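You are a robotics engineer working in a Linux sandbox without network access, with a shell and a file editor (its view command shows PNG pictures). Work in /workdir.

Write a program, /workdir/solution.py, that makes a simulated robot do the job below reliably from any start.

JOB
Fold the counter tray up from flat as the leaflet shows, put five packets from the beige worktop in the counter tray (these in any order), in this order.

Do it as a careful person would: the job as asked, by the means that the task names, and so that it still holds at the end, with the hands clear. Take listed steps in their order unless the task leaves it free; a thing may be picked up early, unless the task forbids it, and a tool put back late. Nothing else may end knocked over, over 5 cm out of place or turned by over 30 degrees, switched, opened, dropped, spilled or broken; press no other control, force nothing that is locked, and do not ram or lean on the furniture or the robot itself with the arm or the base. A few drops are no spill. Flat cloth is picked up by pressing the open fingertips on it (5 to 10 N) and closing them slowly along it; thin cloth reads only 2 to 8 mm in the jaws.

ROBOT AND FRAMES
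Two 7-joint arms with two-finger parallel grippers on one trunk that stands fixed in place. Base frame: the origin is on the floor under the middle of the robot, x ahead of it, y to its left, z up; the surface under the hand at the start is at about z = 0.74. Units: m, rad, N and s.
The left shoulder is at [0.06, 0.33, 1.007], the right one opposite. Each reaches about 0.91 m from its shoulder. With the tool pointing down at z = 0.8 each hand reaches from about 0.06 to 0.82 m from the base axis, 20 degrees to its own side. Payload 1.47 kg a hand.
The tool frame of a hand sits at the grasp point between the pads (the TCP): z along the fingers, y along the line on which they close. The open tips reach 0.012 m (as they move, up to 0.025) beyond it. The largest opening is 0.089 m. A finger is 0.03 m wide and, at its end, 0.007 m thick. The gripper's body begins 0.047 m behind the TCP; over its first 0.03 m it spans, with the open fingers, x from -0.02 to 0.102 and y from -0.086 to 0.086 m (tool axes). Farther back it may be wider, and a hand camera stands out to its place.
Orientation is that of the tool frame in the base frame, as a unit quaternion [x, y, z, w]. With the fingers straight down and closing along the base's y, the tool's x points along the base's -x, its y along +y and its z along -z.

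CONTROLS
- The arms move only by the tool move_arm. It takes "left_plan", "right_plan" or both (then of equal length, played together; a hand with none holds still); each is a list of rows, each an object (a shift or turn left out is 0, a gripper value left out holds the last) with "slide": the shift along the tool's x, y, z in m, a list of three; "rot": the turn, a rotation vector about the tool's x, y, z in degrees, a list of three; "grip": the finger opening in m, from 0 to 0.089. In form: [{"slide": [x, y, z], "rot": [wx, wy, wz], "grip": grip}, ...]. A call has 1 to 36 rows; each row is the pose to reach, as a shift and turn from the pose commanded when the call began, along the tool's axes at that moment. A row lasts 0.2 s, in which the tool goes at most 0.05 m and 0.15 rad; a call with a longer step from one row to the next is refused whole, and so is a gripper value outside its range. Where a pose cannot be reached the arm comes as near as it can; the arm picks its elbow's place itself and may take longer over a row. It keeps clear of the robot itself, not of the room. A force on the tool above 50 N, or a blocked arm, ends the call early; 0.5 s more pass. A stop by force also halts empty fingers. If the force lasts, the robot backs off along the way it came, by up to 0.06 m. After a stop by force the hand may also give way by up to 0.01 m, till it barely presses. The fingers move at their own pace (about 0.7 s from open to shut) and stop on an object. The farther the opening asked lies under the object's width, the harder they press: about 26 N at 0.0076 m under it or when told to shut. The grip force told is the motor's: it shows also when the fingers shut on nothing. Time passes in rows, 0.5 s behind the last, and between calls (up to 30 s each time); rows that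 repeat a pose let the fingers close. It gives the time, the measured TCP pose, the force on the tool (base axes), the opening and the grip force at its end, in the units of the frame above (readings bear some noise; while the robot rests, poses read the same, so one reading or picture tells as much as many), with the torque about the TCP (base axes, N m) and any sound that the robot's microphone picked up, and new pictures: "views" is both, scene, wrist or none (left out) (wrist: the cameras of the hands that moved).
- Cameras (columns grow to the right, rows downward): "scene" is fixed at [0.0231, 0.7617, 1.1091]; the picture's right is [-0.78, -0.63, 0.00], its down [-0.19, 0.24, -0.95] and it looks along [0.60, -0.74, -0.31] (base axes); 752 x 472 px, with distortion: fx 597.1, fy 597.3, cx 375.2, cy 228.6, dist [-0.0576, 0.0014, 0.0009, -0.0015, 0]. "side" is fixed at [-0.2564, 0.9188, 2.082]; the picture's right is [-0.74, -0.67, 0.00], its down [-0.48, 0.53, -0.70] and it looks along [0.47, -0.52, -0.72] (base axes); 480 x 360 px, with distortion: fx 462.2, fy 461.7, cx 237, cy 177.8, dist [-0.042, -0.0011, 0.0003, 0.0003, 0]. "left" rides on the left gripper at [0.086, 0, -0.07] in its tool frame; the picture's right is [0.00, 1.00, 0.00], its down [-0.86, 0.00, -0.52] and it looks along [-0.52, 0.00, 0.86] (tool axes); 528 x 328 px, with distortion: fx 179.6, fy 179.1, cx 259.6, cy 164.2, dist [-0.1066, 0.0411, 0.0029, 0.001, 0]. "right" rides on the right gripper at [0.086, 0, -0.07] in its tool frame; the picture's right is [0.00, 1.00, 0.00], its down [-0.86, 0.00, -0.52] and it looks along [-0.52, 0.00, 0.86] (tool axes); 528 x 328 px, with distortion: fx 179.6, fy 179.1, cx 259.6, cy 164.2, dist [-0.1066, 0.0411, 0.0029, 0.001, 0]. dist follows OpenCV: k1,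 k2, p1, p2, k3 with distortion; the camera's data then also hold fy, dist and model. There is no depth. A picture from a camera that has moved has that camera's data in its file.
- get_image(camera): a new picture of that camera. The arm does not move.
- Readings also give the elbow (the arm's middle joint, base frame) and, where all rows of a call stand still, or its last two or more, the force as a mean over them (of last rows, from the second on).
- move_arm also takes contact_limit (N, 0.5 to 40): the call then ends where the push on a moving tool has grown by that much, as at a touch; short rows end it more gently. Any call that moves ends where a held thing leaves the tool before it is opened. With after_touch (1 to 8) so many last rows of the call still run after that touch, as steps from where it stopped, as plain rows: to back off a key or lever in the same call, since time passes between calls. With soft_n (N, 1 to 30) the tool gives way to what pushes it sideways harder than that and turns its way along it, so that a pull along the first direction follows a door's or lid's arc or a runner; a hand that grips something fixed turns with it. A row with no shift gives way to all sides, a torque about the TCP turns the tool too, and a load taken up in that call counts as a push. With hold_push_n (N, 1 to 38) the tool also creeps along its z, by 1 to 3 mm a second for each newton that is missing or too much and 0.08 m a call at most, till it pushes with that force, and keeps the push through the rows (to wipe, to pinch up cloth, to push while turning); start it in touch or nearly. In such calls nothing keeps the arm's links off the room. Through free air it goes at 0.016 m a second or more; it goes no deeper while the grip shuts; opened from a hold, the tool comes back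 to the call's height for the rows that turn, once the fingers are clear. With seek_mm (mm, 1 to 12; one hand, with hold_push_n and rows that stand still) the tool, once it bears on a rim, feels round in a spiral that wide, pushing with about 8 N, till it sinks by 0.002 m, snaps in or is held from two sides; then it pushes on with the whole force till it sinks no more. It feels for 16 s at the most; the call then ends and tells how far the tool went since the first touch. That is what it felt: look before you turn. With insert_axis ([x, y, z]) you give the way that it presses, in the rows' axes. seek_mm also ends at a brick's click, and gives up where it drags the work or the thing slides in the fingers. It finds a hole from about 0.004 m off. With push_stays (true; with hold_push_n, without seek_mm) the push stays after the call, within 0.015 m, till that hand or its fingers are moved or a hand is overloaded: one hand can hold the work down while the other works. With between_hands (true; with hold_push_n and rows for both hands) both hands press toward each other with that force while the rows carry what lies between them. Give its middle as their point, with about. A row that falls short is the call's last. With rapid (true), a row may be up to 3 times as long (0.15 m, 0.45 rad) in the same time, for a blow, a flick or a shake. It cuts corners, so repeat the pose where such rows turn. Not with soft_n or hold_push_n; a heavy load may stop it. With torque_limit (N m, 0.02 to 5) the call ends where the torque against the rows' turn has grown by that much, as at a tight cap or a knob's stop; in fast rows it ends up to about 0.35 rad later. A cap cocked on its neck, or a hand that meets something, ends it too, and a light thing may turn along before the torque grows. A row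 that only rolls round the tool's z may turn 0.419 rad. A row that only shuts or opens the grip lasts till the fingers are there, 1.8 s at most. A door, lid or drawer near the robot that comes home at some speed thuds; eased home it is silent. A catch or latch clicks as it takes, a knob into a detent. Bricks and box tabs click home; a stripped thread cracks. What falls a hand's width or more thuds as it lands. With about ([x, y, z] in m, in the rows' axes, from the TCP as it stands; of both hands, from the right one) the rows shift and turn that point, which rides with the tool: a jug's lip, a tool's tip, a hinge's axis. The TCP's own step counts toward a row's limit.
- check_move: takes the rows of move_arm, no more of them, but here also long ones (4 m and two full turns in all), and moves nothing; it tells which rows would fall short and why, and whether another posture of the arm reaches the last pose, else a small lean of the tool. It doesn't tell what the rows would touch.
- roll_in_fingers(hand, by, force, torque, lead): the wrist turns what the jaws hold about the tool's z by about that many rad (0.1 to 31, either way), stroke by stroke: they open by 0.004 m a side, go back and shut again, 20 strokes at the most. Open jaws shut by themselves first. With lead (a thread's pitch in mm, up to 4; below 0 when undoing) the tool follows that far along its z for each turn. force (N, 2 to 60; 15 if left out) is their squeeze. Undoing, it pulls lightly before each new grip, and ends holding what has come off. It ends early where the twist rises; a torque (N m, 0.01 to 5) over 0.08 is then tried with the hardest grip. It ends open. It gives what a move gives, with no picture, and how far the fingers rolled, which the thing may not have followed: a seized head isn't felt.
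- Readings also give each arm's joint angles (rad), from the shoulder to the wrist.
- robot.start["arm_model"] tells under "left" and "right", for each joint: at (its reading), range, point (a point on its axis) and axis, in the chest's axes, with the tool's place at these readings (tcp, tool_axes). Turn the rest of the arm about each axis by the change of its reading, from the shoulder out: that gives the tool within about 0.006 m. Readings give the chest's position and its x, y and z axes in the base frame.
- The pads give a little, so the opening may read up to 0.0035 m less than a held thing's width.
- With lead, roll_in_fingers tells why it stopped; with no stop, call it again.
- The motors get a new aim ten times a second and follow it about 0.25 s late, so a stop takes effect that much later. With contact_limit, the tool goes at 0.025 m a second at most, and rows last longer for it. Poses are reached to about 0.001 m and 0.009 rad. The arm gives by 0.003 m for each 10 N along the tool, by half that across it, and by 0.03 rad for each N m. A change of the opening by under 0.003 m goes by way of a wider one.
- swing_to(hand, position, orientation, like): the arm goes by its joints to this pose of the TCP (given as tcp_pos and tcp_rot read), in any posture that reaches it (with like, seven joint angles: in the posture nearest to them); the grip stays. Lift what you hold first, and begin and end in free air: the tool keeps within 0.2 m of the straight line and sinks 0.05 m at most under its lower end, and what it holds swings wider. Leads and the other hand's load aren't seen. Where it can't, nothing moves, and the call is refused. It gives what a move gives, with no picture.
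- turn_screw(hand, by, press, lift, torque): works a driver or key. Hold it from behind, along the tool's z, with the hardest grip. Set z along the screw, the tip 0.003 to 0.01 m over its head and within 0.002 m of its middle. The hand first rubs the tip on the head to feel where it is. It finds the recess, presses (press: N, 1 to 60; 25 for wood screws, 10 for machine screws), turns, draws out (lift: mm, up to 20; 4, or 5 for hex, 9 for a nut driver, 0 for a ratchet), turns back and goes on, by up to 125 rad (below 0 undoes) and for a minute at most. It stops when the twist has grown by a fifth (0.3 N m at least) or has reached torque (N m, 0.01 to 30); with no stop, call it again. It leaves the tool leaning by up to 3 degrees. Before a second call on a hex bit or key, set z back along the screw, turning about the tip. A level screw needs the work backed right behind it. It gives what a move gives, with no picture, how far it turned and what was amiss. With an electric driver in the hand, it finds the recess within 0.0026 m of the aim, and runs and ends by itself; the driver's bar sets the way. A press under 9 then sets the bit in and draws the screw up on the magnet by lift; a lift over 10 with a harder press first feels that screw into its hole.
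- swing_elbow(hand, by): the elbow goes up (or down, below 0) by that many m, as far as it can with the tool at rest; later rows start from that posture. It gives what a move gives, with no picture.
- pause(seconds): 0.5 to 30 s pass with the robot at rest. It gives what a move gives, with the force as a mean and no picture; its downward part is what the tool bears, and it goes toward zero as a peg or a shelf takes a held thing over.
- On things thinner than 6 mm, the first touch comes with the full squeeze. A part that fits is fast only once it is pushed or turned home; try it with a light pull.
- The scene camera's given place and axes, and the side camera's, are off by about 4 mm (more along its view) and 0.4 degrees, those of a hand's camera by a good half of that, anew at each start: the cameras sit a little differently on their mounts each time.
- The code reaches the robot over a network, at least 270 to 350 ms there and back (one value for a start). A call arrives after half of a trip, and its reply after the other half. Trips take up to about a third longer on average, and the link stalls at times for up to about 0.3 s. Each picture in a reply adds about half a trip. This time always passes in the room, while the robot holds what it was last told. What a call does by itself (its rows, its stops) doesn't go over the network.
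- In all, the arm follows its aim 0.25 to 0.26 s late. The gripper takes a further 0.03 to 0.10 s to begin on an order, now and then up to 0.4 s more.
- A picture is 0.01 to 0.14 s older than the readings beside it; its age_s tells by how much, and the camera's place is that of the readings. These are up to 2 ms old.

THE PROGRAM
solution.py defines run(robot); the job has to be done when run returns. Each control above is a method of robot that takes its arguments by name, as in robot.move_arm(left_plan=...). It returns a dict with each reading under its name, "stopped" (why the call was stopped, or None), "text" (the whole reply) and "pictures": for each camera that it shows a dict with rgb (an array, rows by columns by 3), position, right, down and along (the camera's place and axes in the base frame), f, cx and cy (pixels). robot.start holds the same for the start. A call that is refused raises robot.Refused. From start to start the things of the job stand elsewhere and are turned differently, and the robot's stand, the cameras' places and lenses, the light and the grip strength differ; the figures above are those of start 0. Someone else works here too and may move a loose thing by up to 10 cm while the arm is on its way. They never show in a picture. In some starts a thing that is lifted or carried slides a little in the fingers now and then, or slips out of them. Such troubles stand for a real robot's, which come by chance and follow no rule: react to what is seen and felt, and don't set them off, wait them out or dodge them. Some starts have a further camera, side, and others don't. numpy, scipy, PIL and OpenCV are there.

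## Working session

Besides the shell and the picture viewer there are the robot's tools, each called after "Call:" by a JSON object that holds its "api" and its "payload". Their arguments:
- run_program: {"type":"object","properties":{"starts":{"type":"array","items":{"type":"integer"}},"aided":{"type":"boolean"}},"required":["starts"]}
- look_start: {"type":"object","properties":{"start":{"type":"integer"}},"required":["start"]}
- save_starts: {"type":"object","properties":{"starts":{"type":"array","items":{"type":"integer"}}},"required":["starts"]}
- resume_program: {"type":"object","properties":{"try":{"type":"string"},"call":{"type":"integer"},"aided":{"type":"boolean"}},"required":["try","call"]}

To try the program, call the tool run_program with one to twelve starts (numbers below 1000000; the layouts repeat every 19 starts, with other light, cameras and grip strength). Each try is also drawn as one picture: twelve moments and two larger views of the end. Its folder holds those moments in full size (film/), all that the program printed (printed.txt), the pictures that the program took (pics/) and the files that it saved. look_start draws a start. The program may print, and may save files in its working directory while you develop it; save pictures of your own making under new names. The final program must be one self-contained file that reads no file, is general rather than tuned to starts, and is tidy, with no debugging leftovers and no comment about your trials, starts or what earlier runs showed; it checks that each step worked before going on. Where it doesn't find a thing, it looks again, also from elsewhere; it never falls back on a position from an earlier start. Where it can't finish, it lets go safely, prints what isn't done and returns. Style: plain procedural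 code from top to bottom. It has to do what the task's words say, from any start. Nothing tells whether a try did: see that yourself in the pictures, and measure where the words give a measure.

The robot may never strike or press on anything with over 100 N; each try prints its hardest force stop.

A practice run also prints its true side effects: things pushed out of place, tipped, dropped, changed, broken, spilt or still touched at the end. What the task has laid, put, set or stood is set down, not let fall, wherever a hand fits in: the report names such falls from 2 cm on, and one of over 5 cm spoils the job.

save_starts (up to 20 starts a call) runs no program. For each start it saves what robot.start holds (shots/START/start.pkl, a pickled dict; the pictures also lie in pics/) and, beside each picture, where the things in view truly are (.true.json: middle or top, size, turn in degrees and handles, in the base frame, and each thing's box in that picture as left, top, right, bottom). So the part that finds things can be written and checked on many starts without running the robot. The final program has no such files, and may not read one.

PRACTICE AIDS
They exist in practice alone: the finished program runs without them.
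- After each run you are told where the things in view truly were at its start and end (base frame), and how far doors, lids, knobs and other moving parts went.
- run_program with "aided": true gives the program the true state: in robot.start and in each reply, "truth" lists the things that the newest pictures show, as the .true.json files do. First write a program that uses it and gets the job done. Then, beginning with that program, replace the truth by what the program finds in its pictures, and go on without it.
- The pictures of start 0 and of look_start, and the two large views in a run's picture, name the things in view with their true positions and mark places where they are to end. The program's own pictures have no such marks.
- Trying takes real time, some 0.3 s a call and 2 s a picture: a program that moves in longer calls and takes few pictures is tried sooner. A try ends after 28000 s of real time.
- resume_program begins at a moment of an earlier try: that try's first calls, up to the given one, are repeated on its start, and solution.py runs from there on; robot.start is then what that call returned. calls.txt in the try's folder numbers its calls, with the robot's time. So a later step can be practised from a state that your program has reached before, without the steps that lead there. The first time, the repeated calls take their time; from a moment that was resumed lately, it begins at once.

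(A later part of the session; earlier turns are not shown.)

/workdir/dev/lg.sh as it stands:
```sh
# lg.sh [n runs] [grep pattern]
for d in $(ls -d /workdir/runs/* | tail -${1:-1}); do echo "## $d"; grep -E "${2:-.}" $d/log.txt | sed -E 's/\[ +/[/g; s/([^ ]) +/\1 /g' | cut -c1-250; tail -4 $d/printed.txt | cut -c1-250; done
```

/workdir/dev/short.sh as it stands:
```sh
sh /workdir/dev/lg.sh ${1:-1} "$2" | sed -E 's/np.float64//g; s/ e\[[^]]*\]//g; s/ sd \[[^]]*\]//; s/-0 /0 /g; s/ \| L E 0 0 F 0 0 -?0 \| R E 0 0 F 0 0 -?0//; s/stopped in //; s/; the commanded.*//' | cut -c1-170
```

Call:
{"api": "run_program", "payload": {"starts": [58,69,70,71,72,73,74,75], "aided": true}}

```text
start 58: the program ran to its end; ended at 917 s after 475 calls; force stops 0; side effects: none; picture: runs/128_start58/film.png
truly, at the start (base frame, m): counter tray middle [0.637, 0.084, 0.741], turned -128.0 degrees; packet middle [0.708, 0.396, 0.76], turned -71.0 degrees; counter tray inside top [0.641, 0.081, 0.743], turned -128.0 degrees; packet middle [0.62, -0.347, 0.76], turned -93.0 degrees; packet middle [0.595, 0.409, 0.76], turned -118.0 degrees; packet middle [0.503, -0.229, 0.76], turned -59.0 degrees; packet middle [0.509, 0.39, 0.76], turned -82.0 degrees; counter tray right inner wall middle [0.489, -0.104, 0.741], turned to 0.0 degrees (shut 90.0, open 0.0); counter tray right wall top middle [0.508, -0.081, 0.741], turned to 0.0 degrees (shut 90.0, open 0.0); counter tray right outer wall middle [0.526, -0.058, 0.741], turned to 0.0 degrees (shut 90.0, open 0.0); counter tray right front ear middle [0.443, 0.002, 0.741], turned to 0.0 degrees (shut 90.0, open 0.0); counter tray right back ear middle [0.603, -0.124, 0.741], turned to 0.0 degrees (shut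 90.0, open 0.0); counter tray front wall middle [0.556, 0.148, 0.741], turned to 0.0 degrees (shut 90.0, open 0.0); counter tray left front ear middle [0.671, 0.292, 0.741], turned to 0.0 degrees (shut 90.0, open 0.0); counter tray back wall middle [0.718, 0.02, 0.741], turned to 0.0 degrees (shut 90.0, open 0.0)
truly, at the end (base frame, m): counter tray middle [0.548, -0.052, 0.741], turned -96.0 degrees; packet middle [0.565, -0.154, 0.763], turned -6.0 degrees; counter tray inside top [0.552, -0.052, 0.743], turned -96.0 degrees; packet middle [0.509, -0.098, 0.763], turned -3.0 degrees; packet middle [0.566, 0.041, 0.763], turned -163.0 degrees; packet middle [0.595, -0.08, 0.763], turned -113.0 degrees; packet middle [0.528, -0.023, 0.763], turned -95.0 degrees; counter tray left wall top middle [0.563, 0.098, 0.794], turned to 93.0 degrees (shut 90.0, open 0.0); counter tray right wall top middle [0.533, -0.201, 0.794], turned to 94.0 degrees (shut 90.0, open 0.0); counter tray left outer wall middle [0.564, 0.101, 0.768], turned to 89.5 degrees (shut 90.0, open 0.0); counter tray right outer wall middle [0.533, -0.204, 0.768], turned to 89.5 degrees (shut 90.0, open 0.0); counter tray left inner wall middle [0.563, 0.094, 0.768], turned to 86.2 degrees (shut 90.0, open 0.0); counter tray right inner wall middle [0.534, -0.197, 0.768], turned to 85.2 degrees (shut 90.0, open 0.0); counter tray left front ear middle [0.52, 0.102, 0.769], turned to 89.6 degrees (shut 90.0, open 0.0); counter tray left back ear middle [0.607, 0.093, 0.769], turned to 89.6 degrees (shut 90.0, open 0.0); counter tray right back ear middle [0.577, -0.205, 0.769], turned to 89.6 degrees (shut 90.0, open 0.0)
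truly, parts that move: counter tray right inner wall turns from 90 (shut) to 0 (open) degrees: 0 at the start, 0 to 109.4 on the way, 85.2 at the end; counter tray right wall top turns from 90 (shut) to 0 (open) degrees: 0 at the start, 0 to 99.4 on the way, 94 at the end; counter tray right outer wall turns from 90 (shut) to 0 (open) degrees: 0 at the start, 0 to 90.5 on the way, 89.5 at the end; counter tray right front ear turns from 90 (shut) to 0 (open) degrees: 0 at the start, -23 to 153.4 on the way, 89.6 at the end; counter tray right back ear turns from 90 (shut) to 0 (open) degrees: 0 at the start, -48.9 to 153.4 on the way, 89.6 at the end; counter tray front wall turns from 90 (shut) to 0 (open) degrees: 0 at the start, 0 to 146 on the way, 86.1 at the end; counter tray left front ear turns from 90 (shut) to 0 (open) degrees: 0 at the start, -23 to 149.4 on the way, 89.6 at the end; counter tray back wall turns from 90 (shut) to 0 (open) degrees: 0 at the start, 0 to 151.9 on the way, 86.1 at the end
The tray is folded and locked, and five packets lie in it.

start 69: the program ran to its end; ended at 831 s after 389 calls; force stops 0; side effects: none; picture: runs/128_start69/film.png
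truly, at the start (base frame, m): counter tray middle [0.617, 0.003, 0.741], turned -95.0 degrees; packet middle [0.504, 0.363, 0.76], turned -77.0 degrees; counter tray inside top [0.621, 0.002, 0.743], turned -95.0 degrees; packet middle [0.715, -0.289, 0.76], turned -120.0 degrees; packet middle [0.499, -0.338, 0.76], turned -122.0 degrees; packet middle [0.433, 0.334, 0.76], turned -91.0 degrees; packet middle [0.768, 0.327, 0.76], turned -49.0 degrees; counter tray right front ear middle [0.499, -0.172, 0.741], turned to 0.0 degrees (shut 90.0, open 0.0); counter tray left front ear middle [0.531, 0.195, 0.741], turned to 0.0 degrees (shut 90.0, open 0.0); counter tray right outer wall middle [0.601, -0.177, 0.741], turned to 0.0 degrees (shut 90.0, open 0.0); counter tray right wall top middle [0.598, -0.206, 0.741], turned to 0.0 degrees (shut 90.0, open 0.0); counter tray front wall middle [0.514, 0.012, 0.741], turned to 0.0 degrees (shut 90.0, open 0.0); counter tray right inner wall middle [0.596, -0.236, 0.741], turned to 0.0 degrees (shut 90.0, open 0.0); counter tray left outer wall middle [0.632, 0.182, 0.741], turned to 0.0 degrees (shut 90.0, open 0.0); counter tray left wall top middle [0.635, 0.212, 0.741], turned to 0.0 degrees (shut 90.0, open 0.0); counter tray left inner wall middle [0.637, 0.241, 0.741], turned to 0.0 degrees (shut 90.0, open 0.0)
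truly, at the end (base frame, m): counter tray middle [0.504, -0.022, 0.741], turned -107.0 degrees; packet middle [0.503, -0.123, 0.763], turned -17.0 degrees; counter tray inside top [0.508, -0.024, 0.743], turned -107.0 degrees; packet middle [0.468, -0.061, 0.763], turned -16.0 degrees; packet middle [0.532, -0.032, 0.763], turned 163.0 degrees; packet middle [0.489, 0.03, 0.763], turned 163.0 degrees; packet middle [0.558, 0.062, 0.763], turned 163.0 degrees; counter tray right wall top middle [0.46, -0.166, 0.794], turned to 94.8 degrees (shut 90.0, open 0.0); counter tray left wall top middle [0.547, 0.121, 0.794], turned to 92.0 degrees (shut 90.0, open 0.0); counter tray right outer wall middle [0.459, -0.169, 0.768], turned to 89.5 degrees (shut 90.0, open 0.0); counter tray left outer wall middle [0.548, 0.125, 0.768], turned to 89.5 degrees (shut 90.0, open 0.0); counter tray left inner wall middle [0.546, 0.118, 0.768], turned to 87.2 degrees (shut 90.0, open 0.0); counter tray right inner wall middle [0.461, -0.163, 0.768], turned to 84.4 degrees (shut 90.0, open 0.0); counter tray left front ear middle [0.505, 0.134, 0.769], turned to 89.6 degrees (shut 90.0, open 0.0); counter tray right front ear middle [0.418, -0.153, 0.769], turned to 89.6 degrees (shut 90.0, open 0.0); counter tray right back ear middle [0.5, -0.178, 0.766], turned to 89.6 degrees (shut 90.0, open 0.0)
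truly, parts that move: counter tray right front ear turns from 90 (shut) to 0 (open) degrees: 0 at the start, -25.8 to 149 on the way, 89.6 at the end; counter tray left front ear turns from 90 (shut) to 0 (open) degrees: 0 at the start, -25.8 to 150 on the way, 89.6 at the end; counter tray right outer wall turns from 90 (shut) to 0 (open) degrees: 0 at the start, 0 to 90.6 on the way, 89.5 at the end; counter tray right wall top turns from 90 (shut) to 0 (open) degrees: 0 at the start, 0 to 99 on the way, 94.8 at the end; counter tray front wall turns from 90 (shut) to 0 (open) degrees: 0 at the start, 0 to 146.9 on the way, 86.1 at the end; counter tray right inner wall turns from 90 (shut) to 0 (open) degrees: 0 at the start, 0 to 109.7 on the way, 84.4 at the end; counter tray left outer wall turns from 90 (shut) to 0 (open) degrees: 0 at the start, -0.1 to 92.3 on the way, 89.5 at the end; counter tray left wall top turns from 90 (shut) to 0 (open) degrees: 0 at the start, 0 to 97.9 on the way, 92 at the end
The tray is folded and locked, and five packets lie in it.

start 70: the program ran to its end; ended at 905 s after 436 calls; force stops 0; side effects: none; picture: runs/128_start70/film.png
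truly, at the start (base frame, m): counter tray middle [0.585, 0.008, 0.741], turned -91.0 degrees; packet middle [0.463, 0.286, 0.76], turned -81.0 degrees; counter tray inside top [0.589, 0.008, 0.743], turned -91.0 degrees; packet middle [0.653, -0.437, 0.76], turned -61.0 degrees; packet middle [0.457, -0.302, 0.76], turned -79.0 degrees; packet middle [0.541, 0.342, 0.76], turned -91.0 degrees; packet middle [0.735, 0.294, 0.76], turned -80.0 degrees; counter tray right front ear middle [0.48, -0.174, 0.741], turned to 0.0 degrees (shut 90.0, open 0.0); counter tray front wall middle [0.482, 0.01, 0.741], turned to 0.0 degrees (shut 90.0, open 0.0); counter tray right outer wall middle [0.581, -0.172, 0.741], turned to 0.0 degrees (shut 90.0, open 0.0); counter tray right wall top middle [0.581, -0.202, 0.741], turned to 0.0 degrees (shut 90.0, open 0.0); counter tray right inner wall middle [0.58, -0.231, 0.741], turned to 0.0 degrees (shut 90.0, open 0.0); counter tray left front ear middle [0.487, 0.194, 0.741], turned to 0.0 degrees (shut 90.0, open 0.0); counter tray right back ear middle [0.683, -0.178, 0.741], turned to 0.0 degrees (shut 90.0, open 0.0); counter tray left wall top middle [0.589, 0.218, 0.741], turned to 0.0 degrees (shut 90.0, open 0.0); counter tray left outer wall middle [0.589, 0.188, 0.741], turned to 0.0 degrees (shut 90.0, open 0.0)
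truly, at the end (base frame, m): counter tray middle [0.51, -0.008, 0.741], turned -103.0 degrees; packet middle [0.47, -0.046, 0.763], turned -13.0 degrees; counter tray inside top [0.514, -0.009, 0.743], turned -103.0 degrees; packet middle [0.556, 0.081, 0.763], turned 167.0 degrees; packet middle [0.491, 0.047, 0.763], turned 167.0 degrees; packet middle [0.534, -0.016, 0.763], turned 167.0 degrees; packet middle [0.517, -0.106, 0.763], turned -13.0 degrees; counter tray right wall top middle [0.476, -0.154, 0.794], turned to 94.9 degrees (shut 90.0, open 0.0); counter tray left wall top middle [0.545, 0.138, 0.794], turned to 93.0 degrees (shut 90.0, open 0.0); counter tray right outer wall middle [0.476, -0.158, 0.768], turned to 89.5 degrees (shut 90.0, open 0.0); counter tray left outer wall middle [0.545, 0.141, 0.768], turned to 89.5 degrees (shut 90.0, open 0.0); counter tray right inner wall middle [0.477, -0.151, 0.768], turned to 84.3 degrees (shut 90.0, open 0.0); counter tray left inner wall middle [0.544, 0.134, 0.768], turned to 86.3 degrees (shut 90.0, open 0.0); counter tray right back ear middle [0.518, -0.164, 0.767], turned to 89.6 degrees (shut 90.0, open 0.0); counter tray left back ear middle [0.586, 0.128, 0.767], turned to 89.6 degrees (shut 90.0, open 0.0); counter tray right front ear middle [0.436, -0.145, 0.766], turned to 89.7 degrees (shut 90.0, open 0.0)
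truly, parts that move: counter tray right front ear turns from 90 (shut) to 0 (open) degrees: 0 at the start, -28.1 to 147.9 on the way, 89.7 at the end; counter tray front wall turns from 90 (shut) to 0 (open) degrees: 0 at the start, 0 to 148.2 on the way, 91.4 at the end; counter tray right outer wall turns from 90 (shut) to 0 (open) degrees: 0 at the start, 0 to 90.6 on the way, 89.5 at the end; counter tray right wall top turns from 90 (shut) to 0 (open) degrees: 0 at the start, 0 to 99.1 on the way, 94.9 at the end; counter tray right inner wall turns from 90 (shut) to 0 (open) degrees: 0 at the start, 0 to 109.6 on the way, 84.3 at the end; counter tray left front ear turns from 90 (shut) to 0 (open) degrees: 0 at the start, -28.1 to 151.7 on the way, 89.7 at the end; counter tray right back ear turns from 90 (shut) to 0 (open) degrees: 0 at the start, -24.7 to 159.4 on the way, 89.6 at the end; counter tray left wall top turns from 90 (shut) to 0 (open) degrees: 0 at the start, 0 to 97.9 on the way, 93 at the end
The tray is folded and locked, and five packets lie in it.

start 71: the program ran to its end; ended at 882 s after 411 calls; force stops 0; side effects: none; picture: runs/128_start71/film.png
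truly, at the start (base frame, m): counter tray middle [0.482, 0.109, 0.741], turned -89.0 degrees; packet middle [0.669, 0.262, 0.76], turned -88.0 degrees; counter tray inside top [0.486, 0.109, 0.743], turned -89.0 degrees; packet middle [0.52, 0.41, 0.76], turned -94.0 degrees; packet middle [0.458, -0.247, 0.76], turned -70.0 degrees; packet middle [0.593, -0.199, 0.76], turned -125.0 degrees; packet middle [0.441, 0.436, 0.76], turned -73.0 degrees; counter tray right wall top middle [0.485, -0.101, 0.741], turned to 0.0 degrees (shut 90.0, open 0.0); counter tray right outer wall middle [0.485, -0.071, 0.741], turned to 0.0 degrees (shut 90.0, open 0.0); counter tray right inner wall middle [0.486, -0.13, 0.741], turned to 0.0 degrees (shut 90.0, open 0.0); counter tray right back ear middle [0.587, -0.073, 0.741], turned to 0.0 degrees (shut 90.0, open 0.0); counter tray right front ear middle [0.383, -0.077, 0.741], turned to 0.0 degrees (shut 90.0, open 0.0); counter tray left inner wall middle [0.477, 0.348, 0.741], turned to 0.0 degrees (shut 90.0, open 0.0); counter tray left wall top middle [0.478, 0.319, 0.741], turned to 0.0 degrees (shut 90.0, open 0.0); counter tray left outer wall middle [0.478, 0.289, 0.741], turned to 0.0 degrees (shut 90.0, open 0.0); counter tray back wall middle [0.585, 0.111, 0.741], turned to 0.0 degrees (shut 90.0, open 0.0)
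truly, at the end (base frame, m): counter tray middle [0.45, 0.072, 0.741], turned -99.0 degrees; packet middle [0.461, -0.027, 0.763], turned -9.0 degrees; counter tray inside top [0.454, 0.072, 0.743], turned -99.0 degrees; packet middle [0.49, 0.164, 0.763], turned 171.0 degrees; packet middle [0.412, 0.03, 0.763], turned -9.0 degrees; packet middle [0.476, 0.067, 0.763], turned 171.0 degrees; packet middle [0.43, 0.123, 0.763], turned 171.0 degrees; counter tray right wall top middle [0.426, -0.076, 0.794], turned to 94.6 degrees (shut 90.0, open 0.0); counter tray left wall top middle [0.474, 0.221, 0.794], turned to 94.2 degrees (shut 90.0, open 0.0); counter tray right outer wall middle [0.425, -0.079, 0.768], turned to 89.5 degrees (shut 90.0, open 0.0); counter tray left outer wall middle [0.475, 0.224, 0.768], turned to 89.5 degrees (shut 90.0, open 0.0); counter tray right inner wall middle [0.426, -0.072, 0.768], turned to 84.6 degrees (shut 90.0, open 0.0); counter tray right back ear middle [0.468, -0.083, 0.768], turned to 89.6 degrees (shut 90.0, open 0.0); counter tray left inner wall middle [0.474, 0.217, 0.768], turned to 85.0 degrees (shut 90.0, open 0.0); counter tray right front ear middle [0.383, -0.069, 0.768], turned to 89.6 degrees (shut 90.0, open 0.0); counter tray left front ear middle [0.432, 0.228, 0.768], turned to 89.6 degrees (shut 90.0, open 0.0)
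truly, parts that move: counter tray right wall top turns from 90 (shut) to 0 (open) degrees: 0 at the start, 0 to 99 on the way, 94.6 at the end; counter tray right outer wall turns from 90 (shut) to 0 (open) degrees: 0 at the start, -0.1 to 90.5 on the way, 89.5 at the end; counter tray right inner wall turns from 90 (shut) to 0 (open) degrees: 0 at the start, 0 to 109 on the way, 84.6 at the end; counter tray right back ear turns from 90 (shut) to 0 (open) degrees: 0 at the start, -27.8 to 156.4 on the way, 89.6 at the end; counter tray right front ear turns from 90 (shut) to 0 (open) degrees: 0 at the start, -14.9 to 152.9 on the way, 89.6 at the end; counter tray left inner wall turns from 90 (shut) to 0 (open) degrees: 0 at the start, 0 to 110.7 on the way, 85 at the end; counter tray left wall top turns from 90 (shut) to 0 (open) degrees: 0 at the start, 0 to 98 on the way, 94.2 at the end; counter tray left outer wall turns from 90 (shut) to 0 (open) degrees: 0 at the start, -0.1 to 92.7 on the way, 89.5 at the end
The tray is folded and locked, and five packets lie in it.

start 72: the program ran to its end; ended at 801 s after 387 calls; force stops 0; side effects: none; picture: runs/128_start72/film.png
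truly, at the start (base frame, m): counter tray middle [0.566, -0.051, 0.741], turned -108.0 degrees; packet middle [0.517, 0.245, 0.76], turned -67.0 degrees; counter tray inside top [0.569, -0.052, 0.743], turned -108.0 degrees; packet middle [0.675, -0.35, 0.76], turned -97.0 degrees; packet middle [0.739, 0.286, 0.76], turned -84.0 degrees; packet middle [0.607, 0.275, 0.76], turned -97.0 degrees; packet middle [0.576, -0.496, 0.76], turned -110.0 degrees; counter tray right back ear middle [0.606, -0.257, 0.741], turned to 0.0 degrees (shut 90.0, open 0.0); counter tray right inner wall middle [0.492, -0.278, 0.741], turned to 0.0 degrees (shut 90.0, open 0.0); counter tray right wall top middle [0.501, -0.25, 0.741], turned to 0.0 degrees (shut 90.0, open 0.0); counter tray right outer wall middle [0.51, -0.222, 0.741], turned to 0.0 degrees (shut 90.0, open 0.0); counter tray right front ear middle [0.412, -0.195, 0.741], turned to 0.0 degrees (shut 90.0, open 0.0); counter tray left front ear middle [0.525, 0.156, 0.741], turned to 0.0 degrees (shut 90.0, open 0.0); counter tray front wall middle [0.467, -0.019, 0.741], turned to 0.0 degrees (shut 90.0, open 0.0); counter tray back wall middle [0.664, -0.082, 0.741], turned to 0.0 degrees (shut 90.0, open 0.0); counter tray left outer wall middle [0.621, 0.121, 0.741], turned to 0.0 degrees (shut 90.0, open 0.0)
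truly, at the end (base frame, m): counter tray middle [0.553, -0.028, 0.741], turned -96.0 degrees; packet middle [0.532, 0.024, 0.763], turned 174.0 degrees; counter tray inside top [0.557, -0.028, 0.743], turned -96.0 degrees; packet middle [0.591, 0.067, 0.763], turned 174.0 degrees; packet middle [0.579, -0.031, 0.763], turned 173.0 degrees; packet middle [0.522, -0.072, 0.763], turned -6.0 degrees; packet middle [0.57, -0.126, 0.763], turned -6.0 degrees; counter tray left wall top middle [0.569, 0.121, 0.794], turned to 94.7 degrees (shut 90.0, open 0.0); counter tray right wall top middle [0.536, -0.177, 0.794], turned to 91.1 degrees (shut 90.0, open 0.0); counter tray left outer wall middle [0.569, 0.125, 0.768], turned to 89.5 degrees (shut 90.0, open 0.0); counter tray right outer wall middle [0.536, -0.181, 0.768], turned to 89.4 degrees (shut 90.0, open 0.0); counter tray left inner wall middle [0.569, 0.118, 0.768], turned to 84.5 degrees (shut 90.0, open 0.0); counter tray right inner wall middle [0.537, -0.174, 0.768], turned to 88.1 degrees (shut 90.0, open 0.0); counter tray left back ear middle [0.613, 0.116, 0.769], turned to 89.6 degrees (shut 90.0, open 0.0); counter tray left front ear middle [0.525, 0.126, 0.769], turned to 89.6 degrees (shut 90.0, open 0.0); counter tray right back ear middle [0.58, -0.182, 0.769], turned to 89.6 degrees (shut 90.0, open 0.0)
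truly, parts that move: counter tray right back ear turns from 90 (shut) to 0 (open) degrees: 0 at the start, -24.7 to 154.3 on the way, 89.6 at the end; counter tray right inner wall turns from 90 (shut) to 0 (open) degrees: 0 at the start, 0 to 108.6 on the way, 88.1 at the end; counter tray right wall top turns from 90 (shut) to 0 (open) degrees: 0 at the start, -0.7 to 98.9 on the way, 91.1 at the end; counter tray right outer wall turns from 90 (shut) to 0 (open) degrees: 0 at the start, 0 to 90.5 on the way, 89.4 at the end; counter tray right front ear turns from 90 (shut) to 0 (open) degrees: 0 at the start, -25.8 to 150.1 on the way, 89.6 at the end; counter tray left front ear turns from 90 (shut) to 0 (open) degrees: 0 at the start, -25.8 to 146 on the way, 89.6 at the end; counter tray front wall turns from 90 (shut) to 0 (open) degrees: 0 at the start, 0 to 146.9 on the way, 86 at the end; counter tray back wall turns from 90 (shut) to 0 (open) degrees: 0 at the start, 0 to 146.6 on the way, 86 at the end
The tray is folded and locked, and five packets lie in it.

start 73: the program ran to its end; ended at 828 s after 406 calls; force stops 0; side effects: none; picture: runs/128_start73/film.png
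truly, at the start (base frame, m): counter tray middle [0.571, -0.002, 0.741], turned -111.0 degrees; packet middle [0.373, 0.333, 0.76], turned -87.0 degrees; counter tray inside top [0.575, -0.004, 0.743], turned -111.0 degrees; packet middle [0.476, -0.366, 0.76], turned -110.0 degrees; packet middle [0.449, 0.326, 0.76], turned -100.0 degrees; packet middle [0.549, 0.314, 0.76], turned -85.0 degrees; packet middle [0.631, -0.332, 0.76], turned -69.0 degrees; counter tray left front ear middle [0.541, 0.206, 0.741], turned to 0.0 degrees (shut 90.0, open 0.0); counter tray right front ear middle [0.41, -0.139, 0.741], turned to 0.0 degrees (shut 90.0, open 0.0); counter tray left wall top middle [0.645, 0.194, 0.741], turned to 0.0 degrees (shut 90.0, open 0.0); counter tray left inner wall middle [0.656, 0.221, 0.741], turned to 0.0 degrees (shut 90.0, open 0.0); counter tray left outer wall middle [0.635, 0.166, 0.741], turned to 0.0 degrees (shut 90.0, open 0.0); counter tray right outer wall middle [0.507, -0.171, 0.741], turned to 0.0 degrees (shut 90.0, open 0.0); counter tray right wall top middle [0.497, -0.198, 0.741], turned to 0.0 degrees (shut 90.0, open 0.0); counter tray right inner wall middle [0.486, -0.226, 0.741], turned to 0.0 degrees (shut 90.0, open 0.0); counter tray front wall middle [0.474, 0.034, 0.741], turned to 0.0 degrees (shut 90.0, open 0.0)
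truly, at the end (base frame, m): counter tray middle [0.513, 0.01, 0.741], turned -110.0 degrees; packet middle [0.502, 0.063, 0.763], turned 160.0 degrees; counter tray inside top [0.516, 0.009, 0.743], turned -110.0 degrees; packet middle [0.572, 0.092, 0.763], turned 160.0 degrees; packet middle [0.539, -0.004, 0.763], turned 160.0 degrees; packet middle [0.471, -0.026, 0.763], turned -20.0 degrees; packet middle [0.508, -0.09, 0.763], turned -19.0 degrees; counter tray right wall top middle [0.462, -0.132, 0.794], turned to 93.6 degrees (shut 90.0, open 0.0); counter tray left wall top middle [0.563, 0.151, 0.794], turned to 94.8 degrees (shut 90.0, open 0.0); counter tray right outer wall middle [0.461, -0.135, 0.768], turned to 89.5 degrees (shut 90.0, open 0.0); counter tray left outer wall middle [0.564, 0.154, 0.768], turned to 89.5 degrees (shut 90.0, open 0.0); counter tray right inner wall middle [0.463, -0.128, 0.768], turned to 85.6 degrees (shut 90.0, open 0.0); counter tray left inner wall middle [0.562, 0.148, 0.768], turned to 84.5 degrees (shut 90.0, open 0.0); counter tray right front ear middle [0.421, -0.117, 0.769], turned to 89.6 degrees (shut 90.0, open 0.0); counter tray right back ear middle [0.502, -0.146, 0.767], turned to 89.6 degrees (shut 90.0, open 0.0); counter tray left front ear middle [0.522, 0.166, 0.769], turned to 89.6 degrees (shut 90.0, open 0.0)
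truly, parts that move: counter tray left front ear turns from 90 (shut) to 0 (open) degrees: 0 at the start, -19.8 to 150.4 on the way, 89.6 at the end; counter tray right front ear turns from 90 (shut) to 0 (open) degrees: 0 at the start, -19.8 to 150.1 on the way, 89.6 at the end; counter tray left wall top turns from 90 (shut) to 0 (open) degrees: 0 at the start, 0 to 98.8 on the way, 94.8 at the end; counter tray left inner wall turns from 90 (shut) to 0 (open) degrees: 0 at the start, 0 to 108.9 on the way, 84.5 at the end; counter tray left outer wall turns from 90 (shut) to 0 (open) degrees: 0 at the start, -0.1 to 92.4 on the way, 89.5 at the end; counter tray right outer wall turns from 90 (shut) to 0 (open) degrees: 0 at the start, 0 to 90.5 on the way, 89.5 at the end; counter tray right wall top turns from 90 (shut) to 0 (open) degrees: 0 at the start, 0 to 99.1 on the way, 93.6 at the end; counter tray right inner wall turns from 90 (shut) to 0 (open) degrees: 0 at the start, 0 to 109.6 on the way, 85.6 at the end
The tray is folded and locked, and five packets lie in it.

start 74: the program ran to its end; ended at 803 s after 369 calls; force stops 0; side effects: none; picture: runs/128_start74/film.png
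truly, at the start (base frame, m): counter tray middle [0.522, -0.101, 0.741], turned -83.0 degrees; packet middle [0.662, 0.278, 0.76], turned -122.0 degrees; counter tray inside top [0.526, -0.101, 0.743], turned -83.0 degrees; packet middle [0.495, -0.452, 0.76], turned -83.0 degrees; packet middle [0.689, -0.425, 0.76], turned -98.0 degrees; packet middle [0.424, 0.224, 0.76], turned -64.0 degrees; packet middle [0.507, 0.244, 0.76], turned -77.0 degrees; counter tray front wall middle [0.42, -0.113, 0.741], turned to 0.0 degrees (shut 90.0, open 0.0); counter tray left wall top middle [0.498, 0.107, 0.741], turned to 0.0 degrees (shut 90.0, open 0.0); counter tray left inner wall middle [0.494, 0.136, 0.741], turned to 0.0 degrees (shut 90.0, open 0.0); counter tray left outer wall middle [0.501, 0.078, 0.741], turned to 0.0 degrees (shut 90.0, open 0.0); counter tray left front ear middle [0.4, 0.07, 0.741], turned to 0.0 degrees (shut 90.0, open 0.0); counter tray right front ear middle [0.443, -0.296, 0.741], turned to 0.0 degrees (shut 90.0, open 0.0); counter tray right outer wall middle [0.544, -0.28, 0.741], turned to 0.0 degrees (shut 90.0, open 0.0); counter tray right wall top middle [0.547, -0.31, 0.741], turned to 0.0 degrees (shut 90.0, open 0.0); counter tray left back ear middle [0.602, 0.094, 0.741], turned to 0.0 degrees (shut 90.0, open 0.0)
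truly, at the end (base frame, m): counter tray middle [0.47, -0.072, 0.741], turned -78.0 degrees; packet middle [0.479, 0.028, 0.763], turned -168.0 degrees; counter tray inside top [0.474, -0.071, 0.743], turned -78.0 degrees; packet middle [0.499, -0.065, 0.763], turned -167.0 degrees; packet middle [0.434, -0.031, 0.763], turned -168.0 degrees; packet middle [0.455, -0.123, 0.763], turned 12.0 degrees; packet middle [0.519, -0.16, 0.763], turned 13.0 degrees; counter tray right wall top middle [0.502, -0.219, 0.794], turned to 94.6 degrees (shut 90.0, open 0.0); counter tray left wall top middle [0.438, 0.075, 0.794], turned to 93.5 degrees (shut 90.0, open 0.0); counter tray right outer wall middle [0.502, -0.222, 0.768], turned to 89.5 degrees (shut 90.0, open 0.0); counter tray left outer wall middle [0.438, 0.078, 0.768], turned to 89.5 degrees (shut 90.0, open 0.0); counter tray right inner wall middle [0.501, -0.215, 0.768], turned to 84.6 degrees (shut 90.0, open 0.0); counter tray left inner wall middle [0.439, 0.071, 0.768], turned to 85.7 degrees (shut 90.0, open 0.0); counter tray right front ear middle [0.459, -0.228, 0.769], turned to 89.6 degrees (shut 90.0, open 0.0); counter tray right back ear middle [0.543, -0.21, 0.767], turned to 89.6 degrees (shut 90.0, open 0.0); counter tray left back ear middle [0.48, 0.084, 0.767], turned to 89.6 degrees (shut 90.0, open 0.0)
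truly, parts that move: counter tray front wall turns from 90 (shut) to 0 (open) degrees: 0 at the start, 0 to 145.8 on the way, 86.2 at the end; counter tray left wall top turns from 90 (shut) to 0 (open) degrees: 0 at the start, 0 to 98.8 on the way, 93.5 at the end; counter tray left inner wall turns from 90 (shut) to 0 (open) degrees: 0 at the start, 0 to 108 on the way, 85.7 at the end; counter tray left outer wall turns from 90 (shut) to 0 (open) degrees: 0 at the start, -0.1 to 92.1 on the way, 89.5 at the end; counter tray left front ear turns from 90 (shut) to 0 (open) degrees: 0 at the start, -22.4 to 148.4 on the way, 89.6 at the end; counter tray right front ear turns from 90 (shut) to 0 (open) degrees: 0 at the start, -22.4 to 151.3 on the way, 89.6 at the end; counter tray right outer wall turns from 90 (shut) to 0 (open) degrees: 0 at the start, -0.1 to 90.6 on the way, 89.5 at the end; counter tray right wall top turns from 90 (shut) to 0 (open) degrees: 0 at the start, 0 to 98.1 on the way, 94.6 at the end
The tray is folded and locked, and five packets lie in it.

start 75: the program ran to its end; ended at 896 s after 430 calls; force stops 0; side effects: none; picture: runs/128_start75/film.png
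truly, at the start (base frame, m): counter tray middle [0.645, 0.074, 0.741], turned -81.0 degrees; packet middle [0.513, -0.34, 0.76], turned -123.0 degrees; counter tray inside top [0.649, 0.074, 0.743], turned -81.0 degrees; packet middle [0.79, -0.3, 0.76], turned -54.0 degrees; packet middle [0.625, 0.406, 0.76], turned -96.0 degrees; packet middle [0.821, 0.397, 0.76], turned -79.0 degrees; packet middle [0.477, 0.433, 0.76], turned -96.0 degrees; counter tray right front ear middle [0.572, -0.124, 0.741], turned to 0.0 degrees (shut 90.0, open 0.0); counter tray front wall middle [0.543, 0.058, 0.741], turned to 0.0 degrees (shut 90.0, open 0.0); counter tray right outer wall middle [0.672, -0.104, 0.741], turned to 0.0 degrees (shut 90.0, open 0.0)
truly, at the end (base frame, m): counter tray middle [0.545, 0.095, 0.741], turned -87.0 degrees; packet middle [0.516, 0.141, 0.763], turned -177.0 degrees; counter tray inside top [0.549, 0.096, 0.743], turned -87.0 degrees; packet middle [0.568, 0.192, 0.763], turned -177.0 degrees; packet middle [0.522, 0.047, 0.763], turned 3.0 degrees; packet middle [0.573, 0.097, 0.763], turned -177.0 degrees; packet middle [0.578, -0.001, 0.763], turned 3.0 degrees; counter tray right wall top middle [0.551, -0.055, 0.794], turned to 94.0 degrees (shut 90.0, open 0.0); counter tray left wall top middle [0.538, 0.245, 0.794], turned to 94.7 degrees (shut 90.0, open 0.0); counter tray right outer wall middle [0.551, -0.058, 0.768], turned to 89.5 degrees (shut 90.0, open 0.0); counter tray left outer wall middle [0.538, 0.249, 0.768], turned to 89.5 degrees (shut 90.0, open 0.0); counter tray right inner wall middle [0.551, -0.051, 0.768], turned to 85.2 degrees (shut 90.0, open 0.0); counter tray left inner wall middle [0.538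, 0.242, 0.768], turned to 84.5 degrees (shut 90.0, open 0.0); counter tray right front ear middle [0.507, -0.057, 0.769], turned to 89.6 degrees (shut 90.0, open 0.0); counter tray right back ear middle [0.594, -0.053, 0.768], turned to 89.6 degrees (shut 90.0, open 0.0); counter tray left front ear middle [0.494, 0.243, 0.769], turned to 89.6 degrees (shut 90.0, open 0.0)
truly, parts that move: counter tray right front ear turns from 90 (shut) to 0 (open) degrees: 0 at the start, -33.5 to 152.5 on the way, 89.6 at the end; counter tray front wall turns from 90 (shut) to 0 (open) degrees: 0 at the start, 0 to 149.4 on the way, 86.1 at the end; counter tray right outer wall turns from 90 (shut) to 0 (open) degrees: 0 at the start, 0 to 90.5 on the way, 89.5 at the end; counter tray left front ear turns from 90 (shut) to 0 (open) degrees: 0 at the start, -33.5 to 148.7 on the way, 89.6 at the end; counter tray left inner wall turns from 90 (shut) to 0 (open) degrees: 0 at the start, 0 to 108.8 on the way, 84.5 at the end; counter tray left wall top turns from 90 (shut) to 0 (open) degrees: 0 at the start, 0 to 97.9 on the way, 94.7 at the end; counter tray left outer wall turns from 90 (shut) to 0 (open) degrees: 0 at the start, 0 to 91.6 on the way, 89.5 at the end; counter tray right wall top turns from 90 (shut) to 0 (open) degrees: 0 at the start, 0 to 99.1 on the way, 94 at the end
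The tray is folded and locked, and five packets lie in it.
```

```bash
cd /workdir && ls && wc -l src/*.py && sh dev/short.sh 8 'STOP.*(limit)|FAIL|REACH|NOFIT' | head -80
```

```text
dev
pics
runs
shots
solution.py
src
src_bak1
src_bak10
src_bak2
src_bak3
src_bak4
src_bak5
src_bak6
src_bak7
src_bak8
src_bak9
start0
tmp
  128 src/1_head.py
  259 src/2_vision.py
  205 src/3_motion.py
  130 src/4_survey.py
  308 src/5_fold.py
  257 src/6_packets.py
   65 src/7_main.py
 1352 total
## /workdir/runs/128_start58
      REACH left hand out of reach, approached as far as the arm can: row 7 (row 7: the arm would meet the other arm; short by 0.013 m and 0.0 rad)
      REACH left hand out of reach, approached as far as the arm can: row 1 (row 1: the arm would meet the other arm; short by 0.01 m and 0.035 rad)
FAILED 413 a packet slipped out of the fingers [('fill_tray', 1282), ('stow', 1267), ('set_down', 1116)] W 86 86 | L E 90 90 F 90 93 86 | R E 90 90 F 90 94 85
The tray is folded and locked, and five packets lie in it.
## /workdir/runs/128_start69
FAILED 27 the fingers closed on no packet [('make_room', 1205), ('g', 1411), ('park', 1146), ('pick', 1105)] W ? 0 | L E ? 0 F 0 0 0 | R E 0 0 F 0 0 0
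The tray is folded and locked, and five packets lie in it.
## /workdir/runs/128_start70
FAILED 17 the fingers closed on no packet [('make_room', 1205), ('g', 1411), ('park', 1146), ('pick', 1105)] W ? 0
The tray is folded and locked, and five packets lie in it.
## /workdir/runs/128_start71
The tray is folded and locked, and five packets lie in it.
## /workdir/runs/128_start72
The tray is folded and locked, and five packets lie in it.
## /workdir/runs/128_start73
The tray is folded and locked, and five packets lie in it.
## /workdir/runs/128_start74
The tray is folded and locked, and five packets lie in it.
## /workdir/runs/128_start75
FAILED 312 the fingers closed on no packet [('fill_tray', 1274), ('g', 1411), ('park', 1146), ('pick', 1105)] W 88 86 | L E 90 90 F 90 95 84 | R E 90 90 F 90 94 85
The tray is folded and locked, and five packets lie in it.
```

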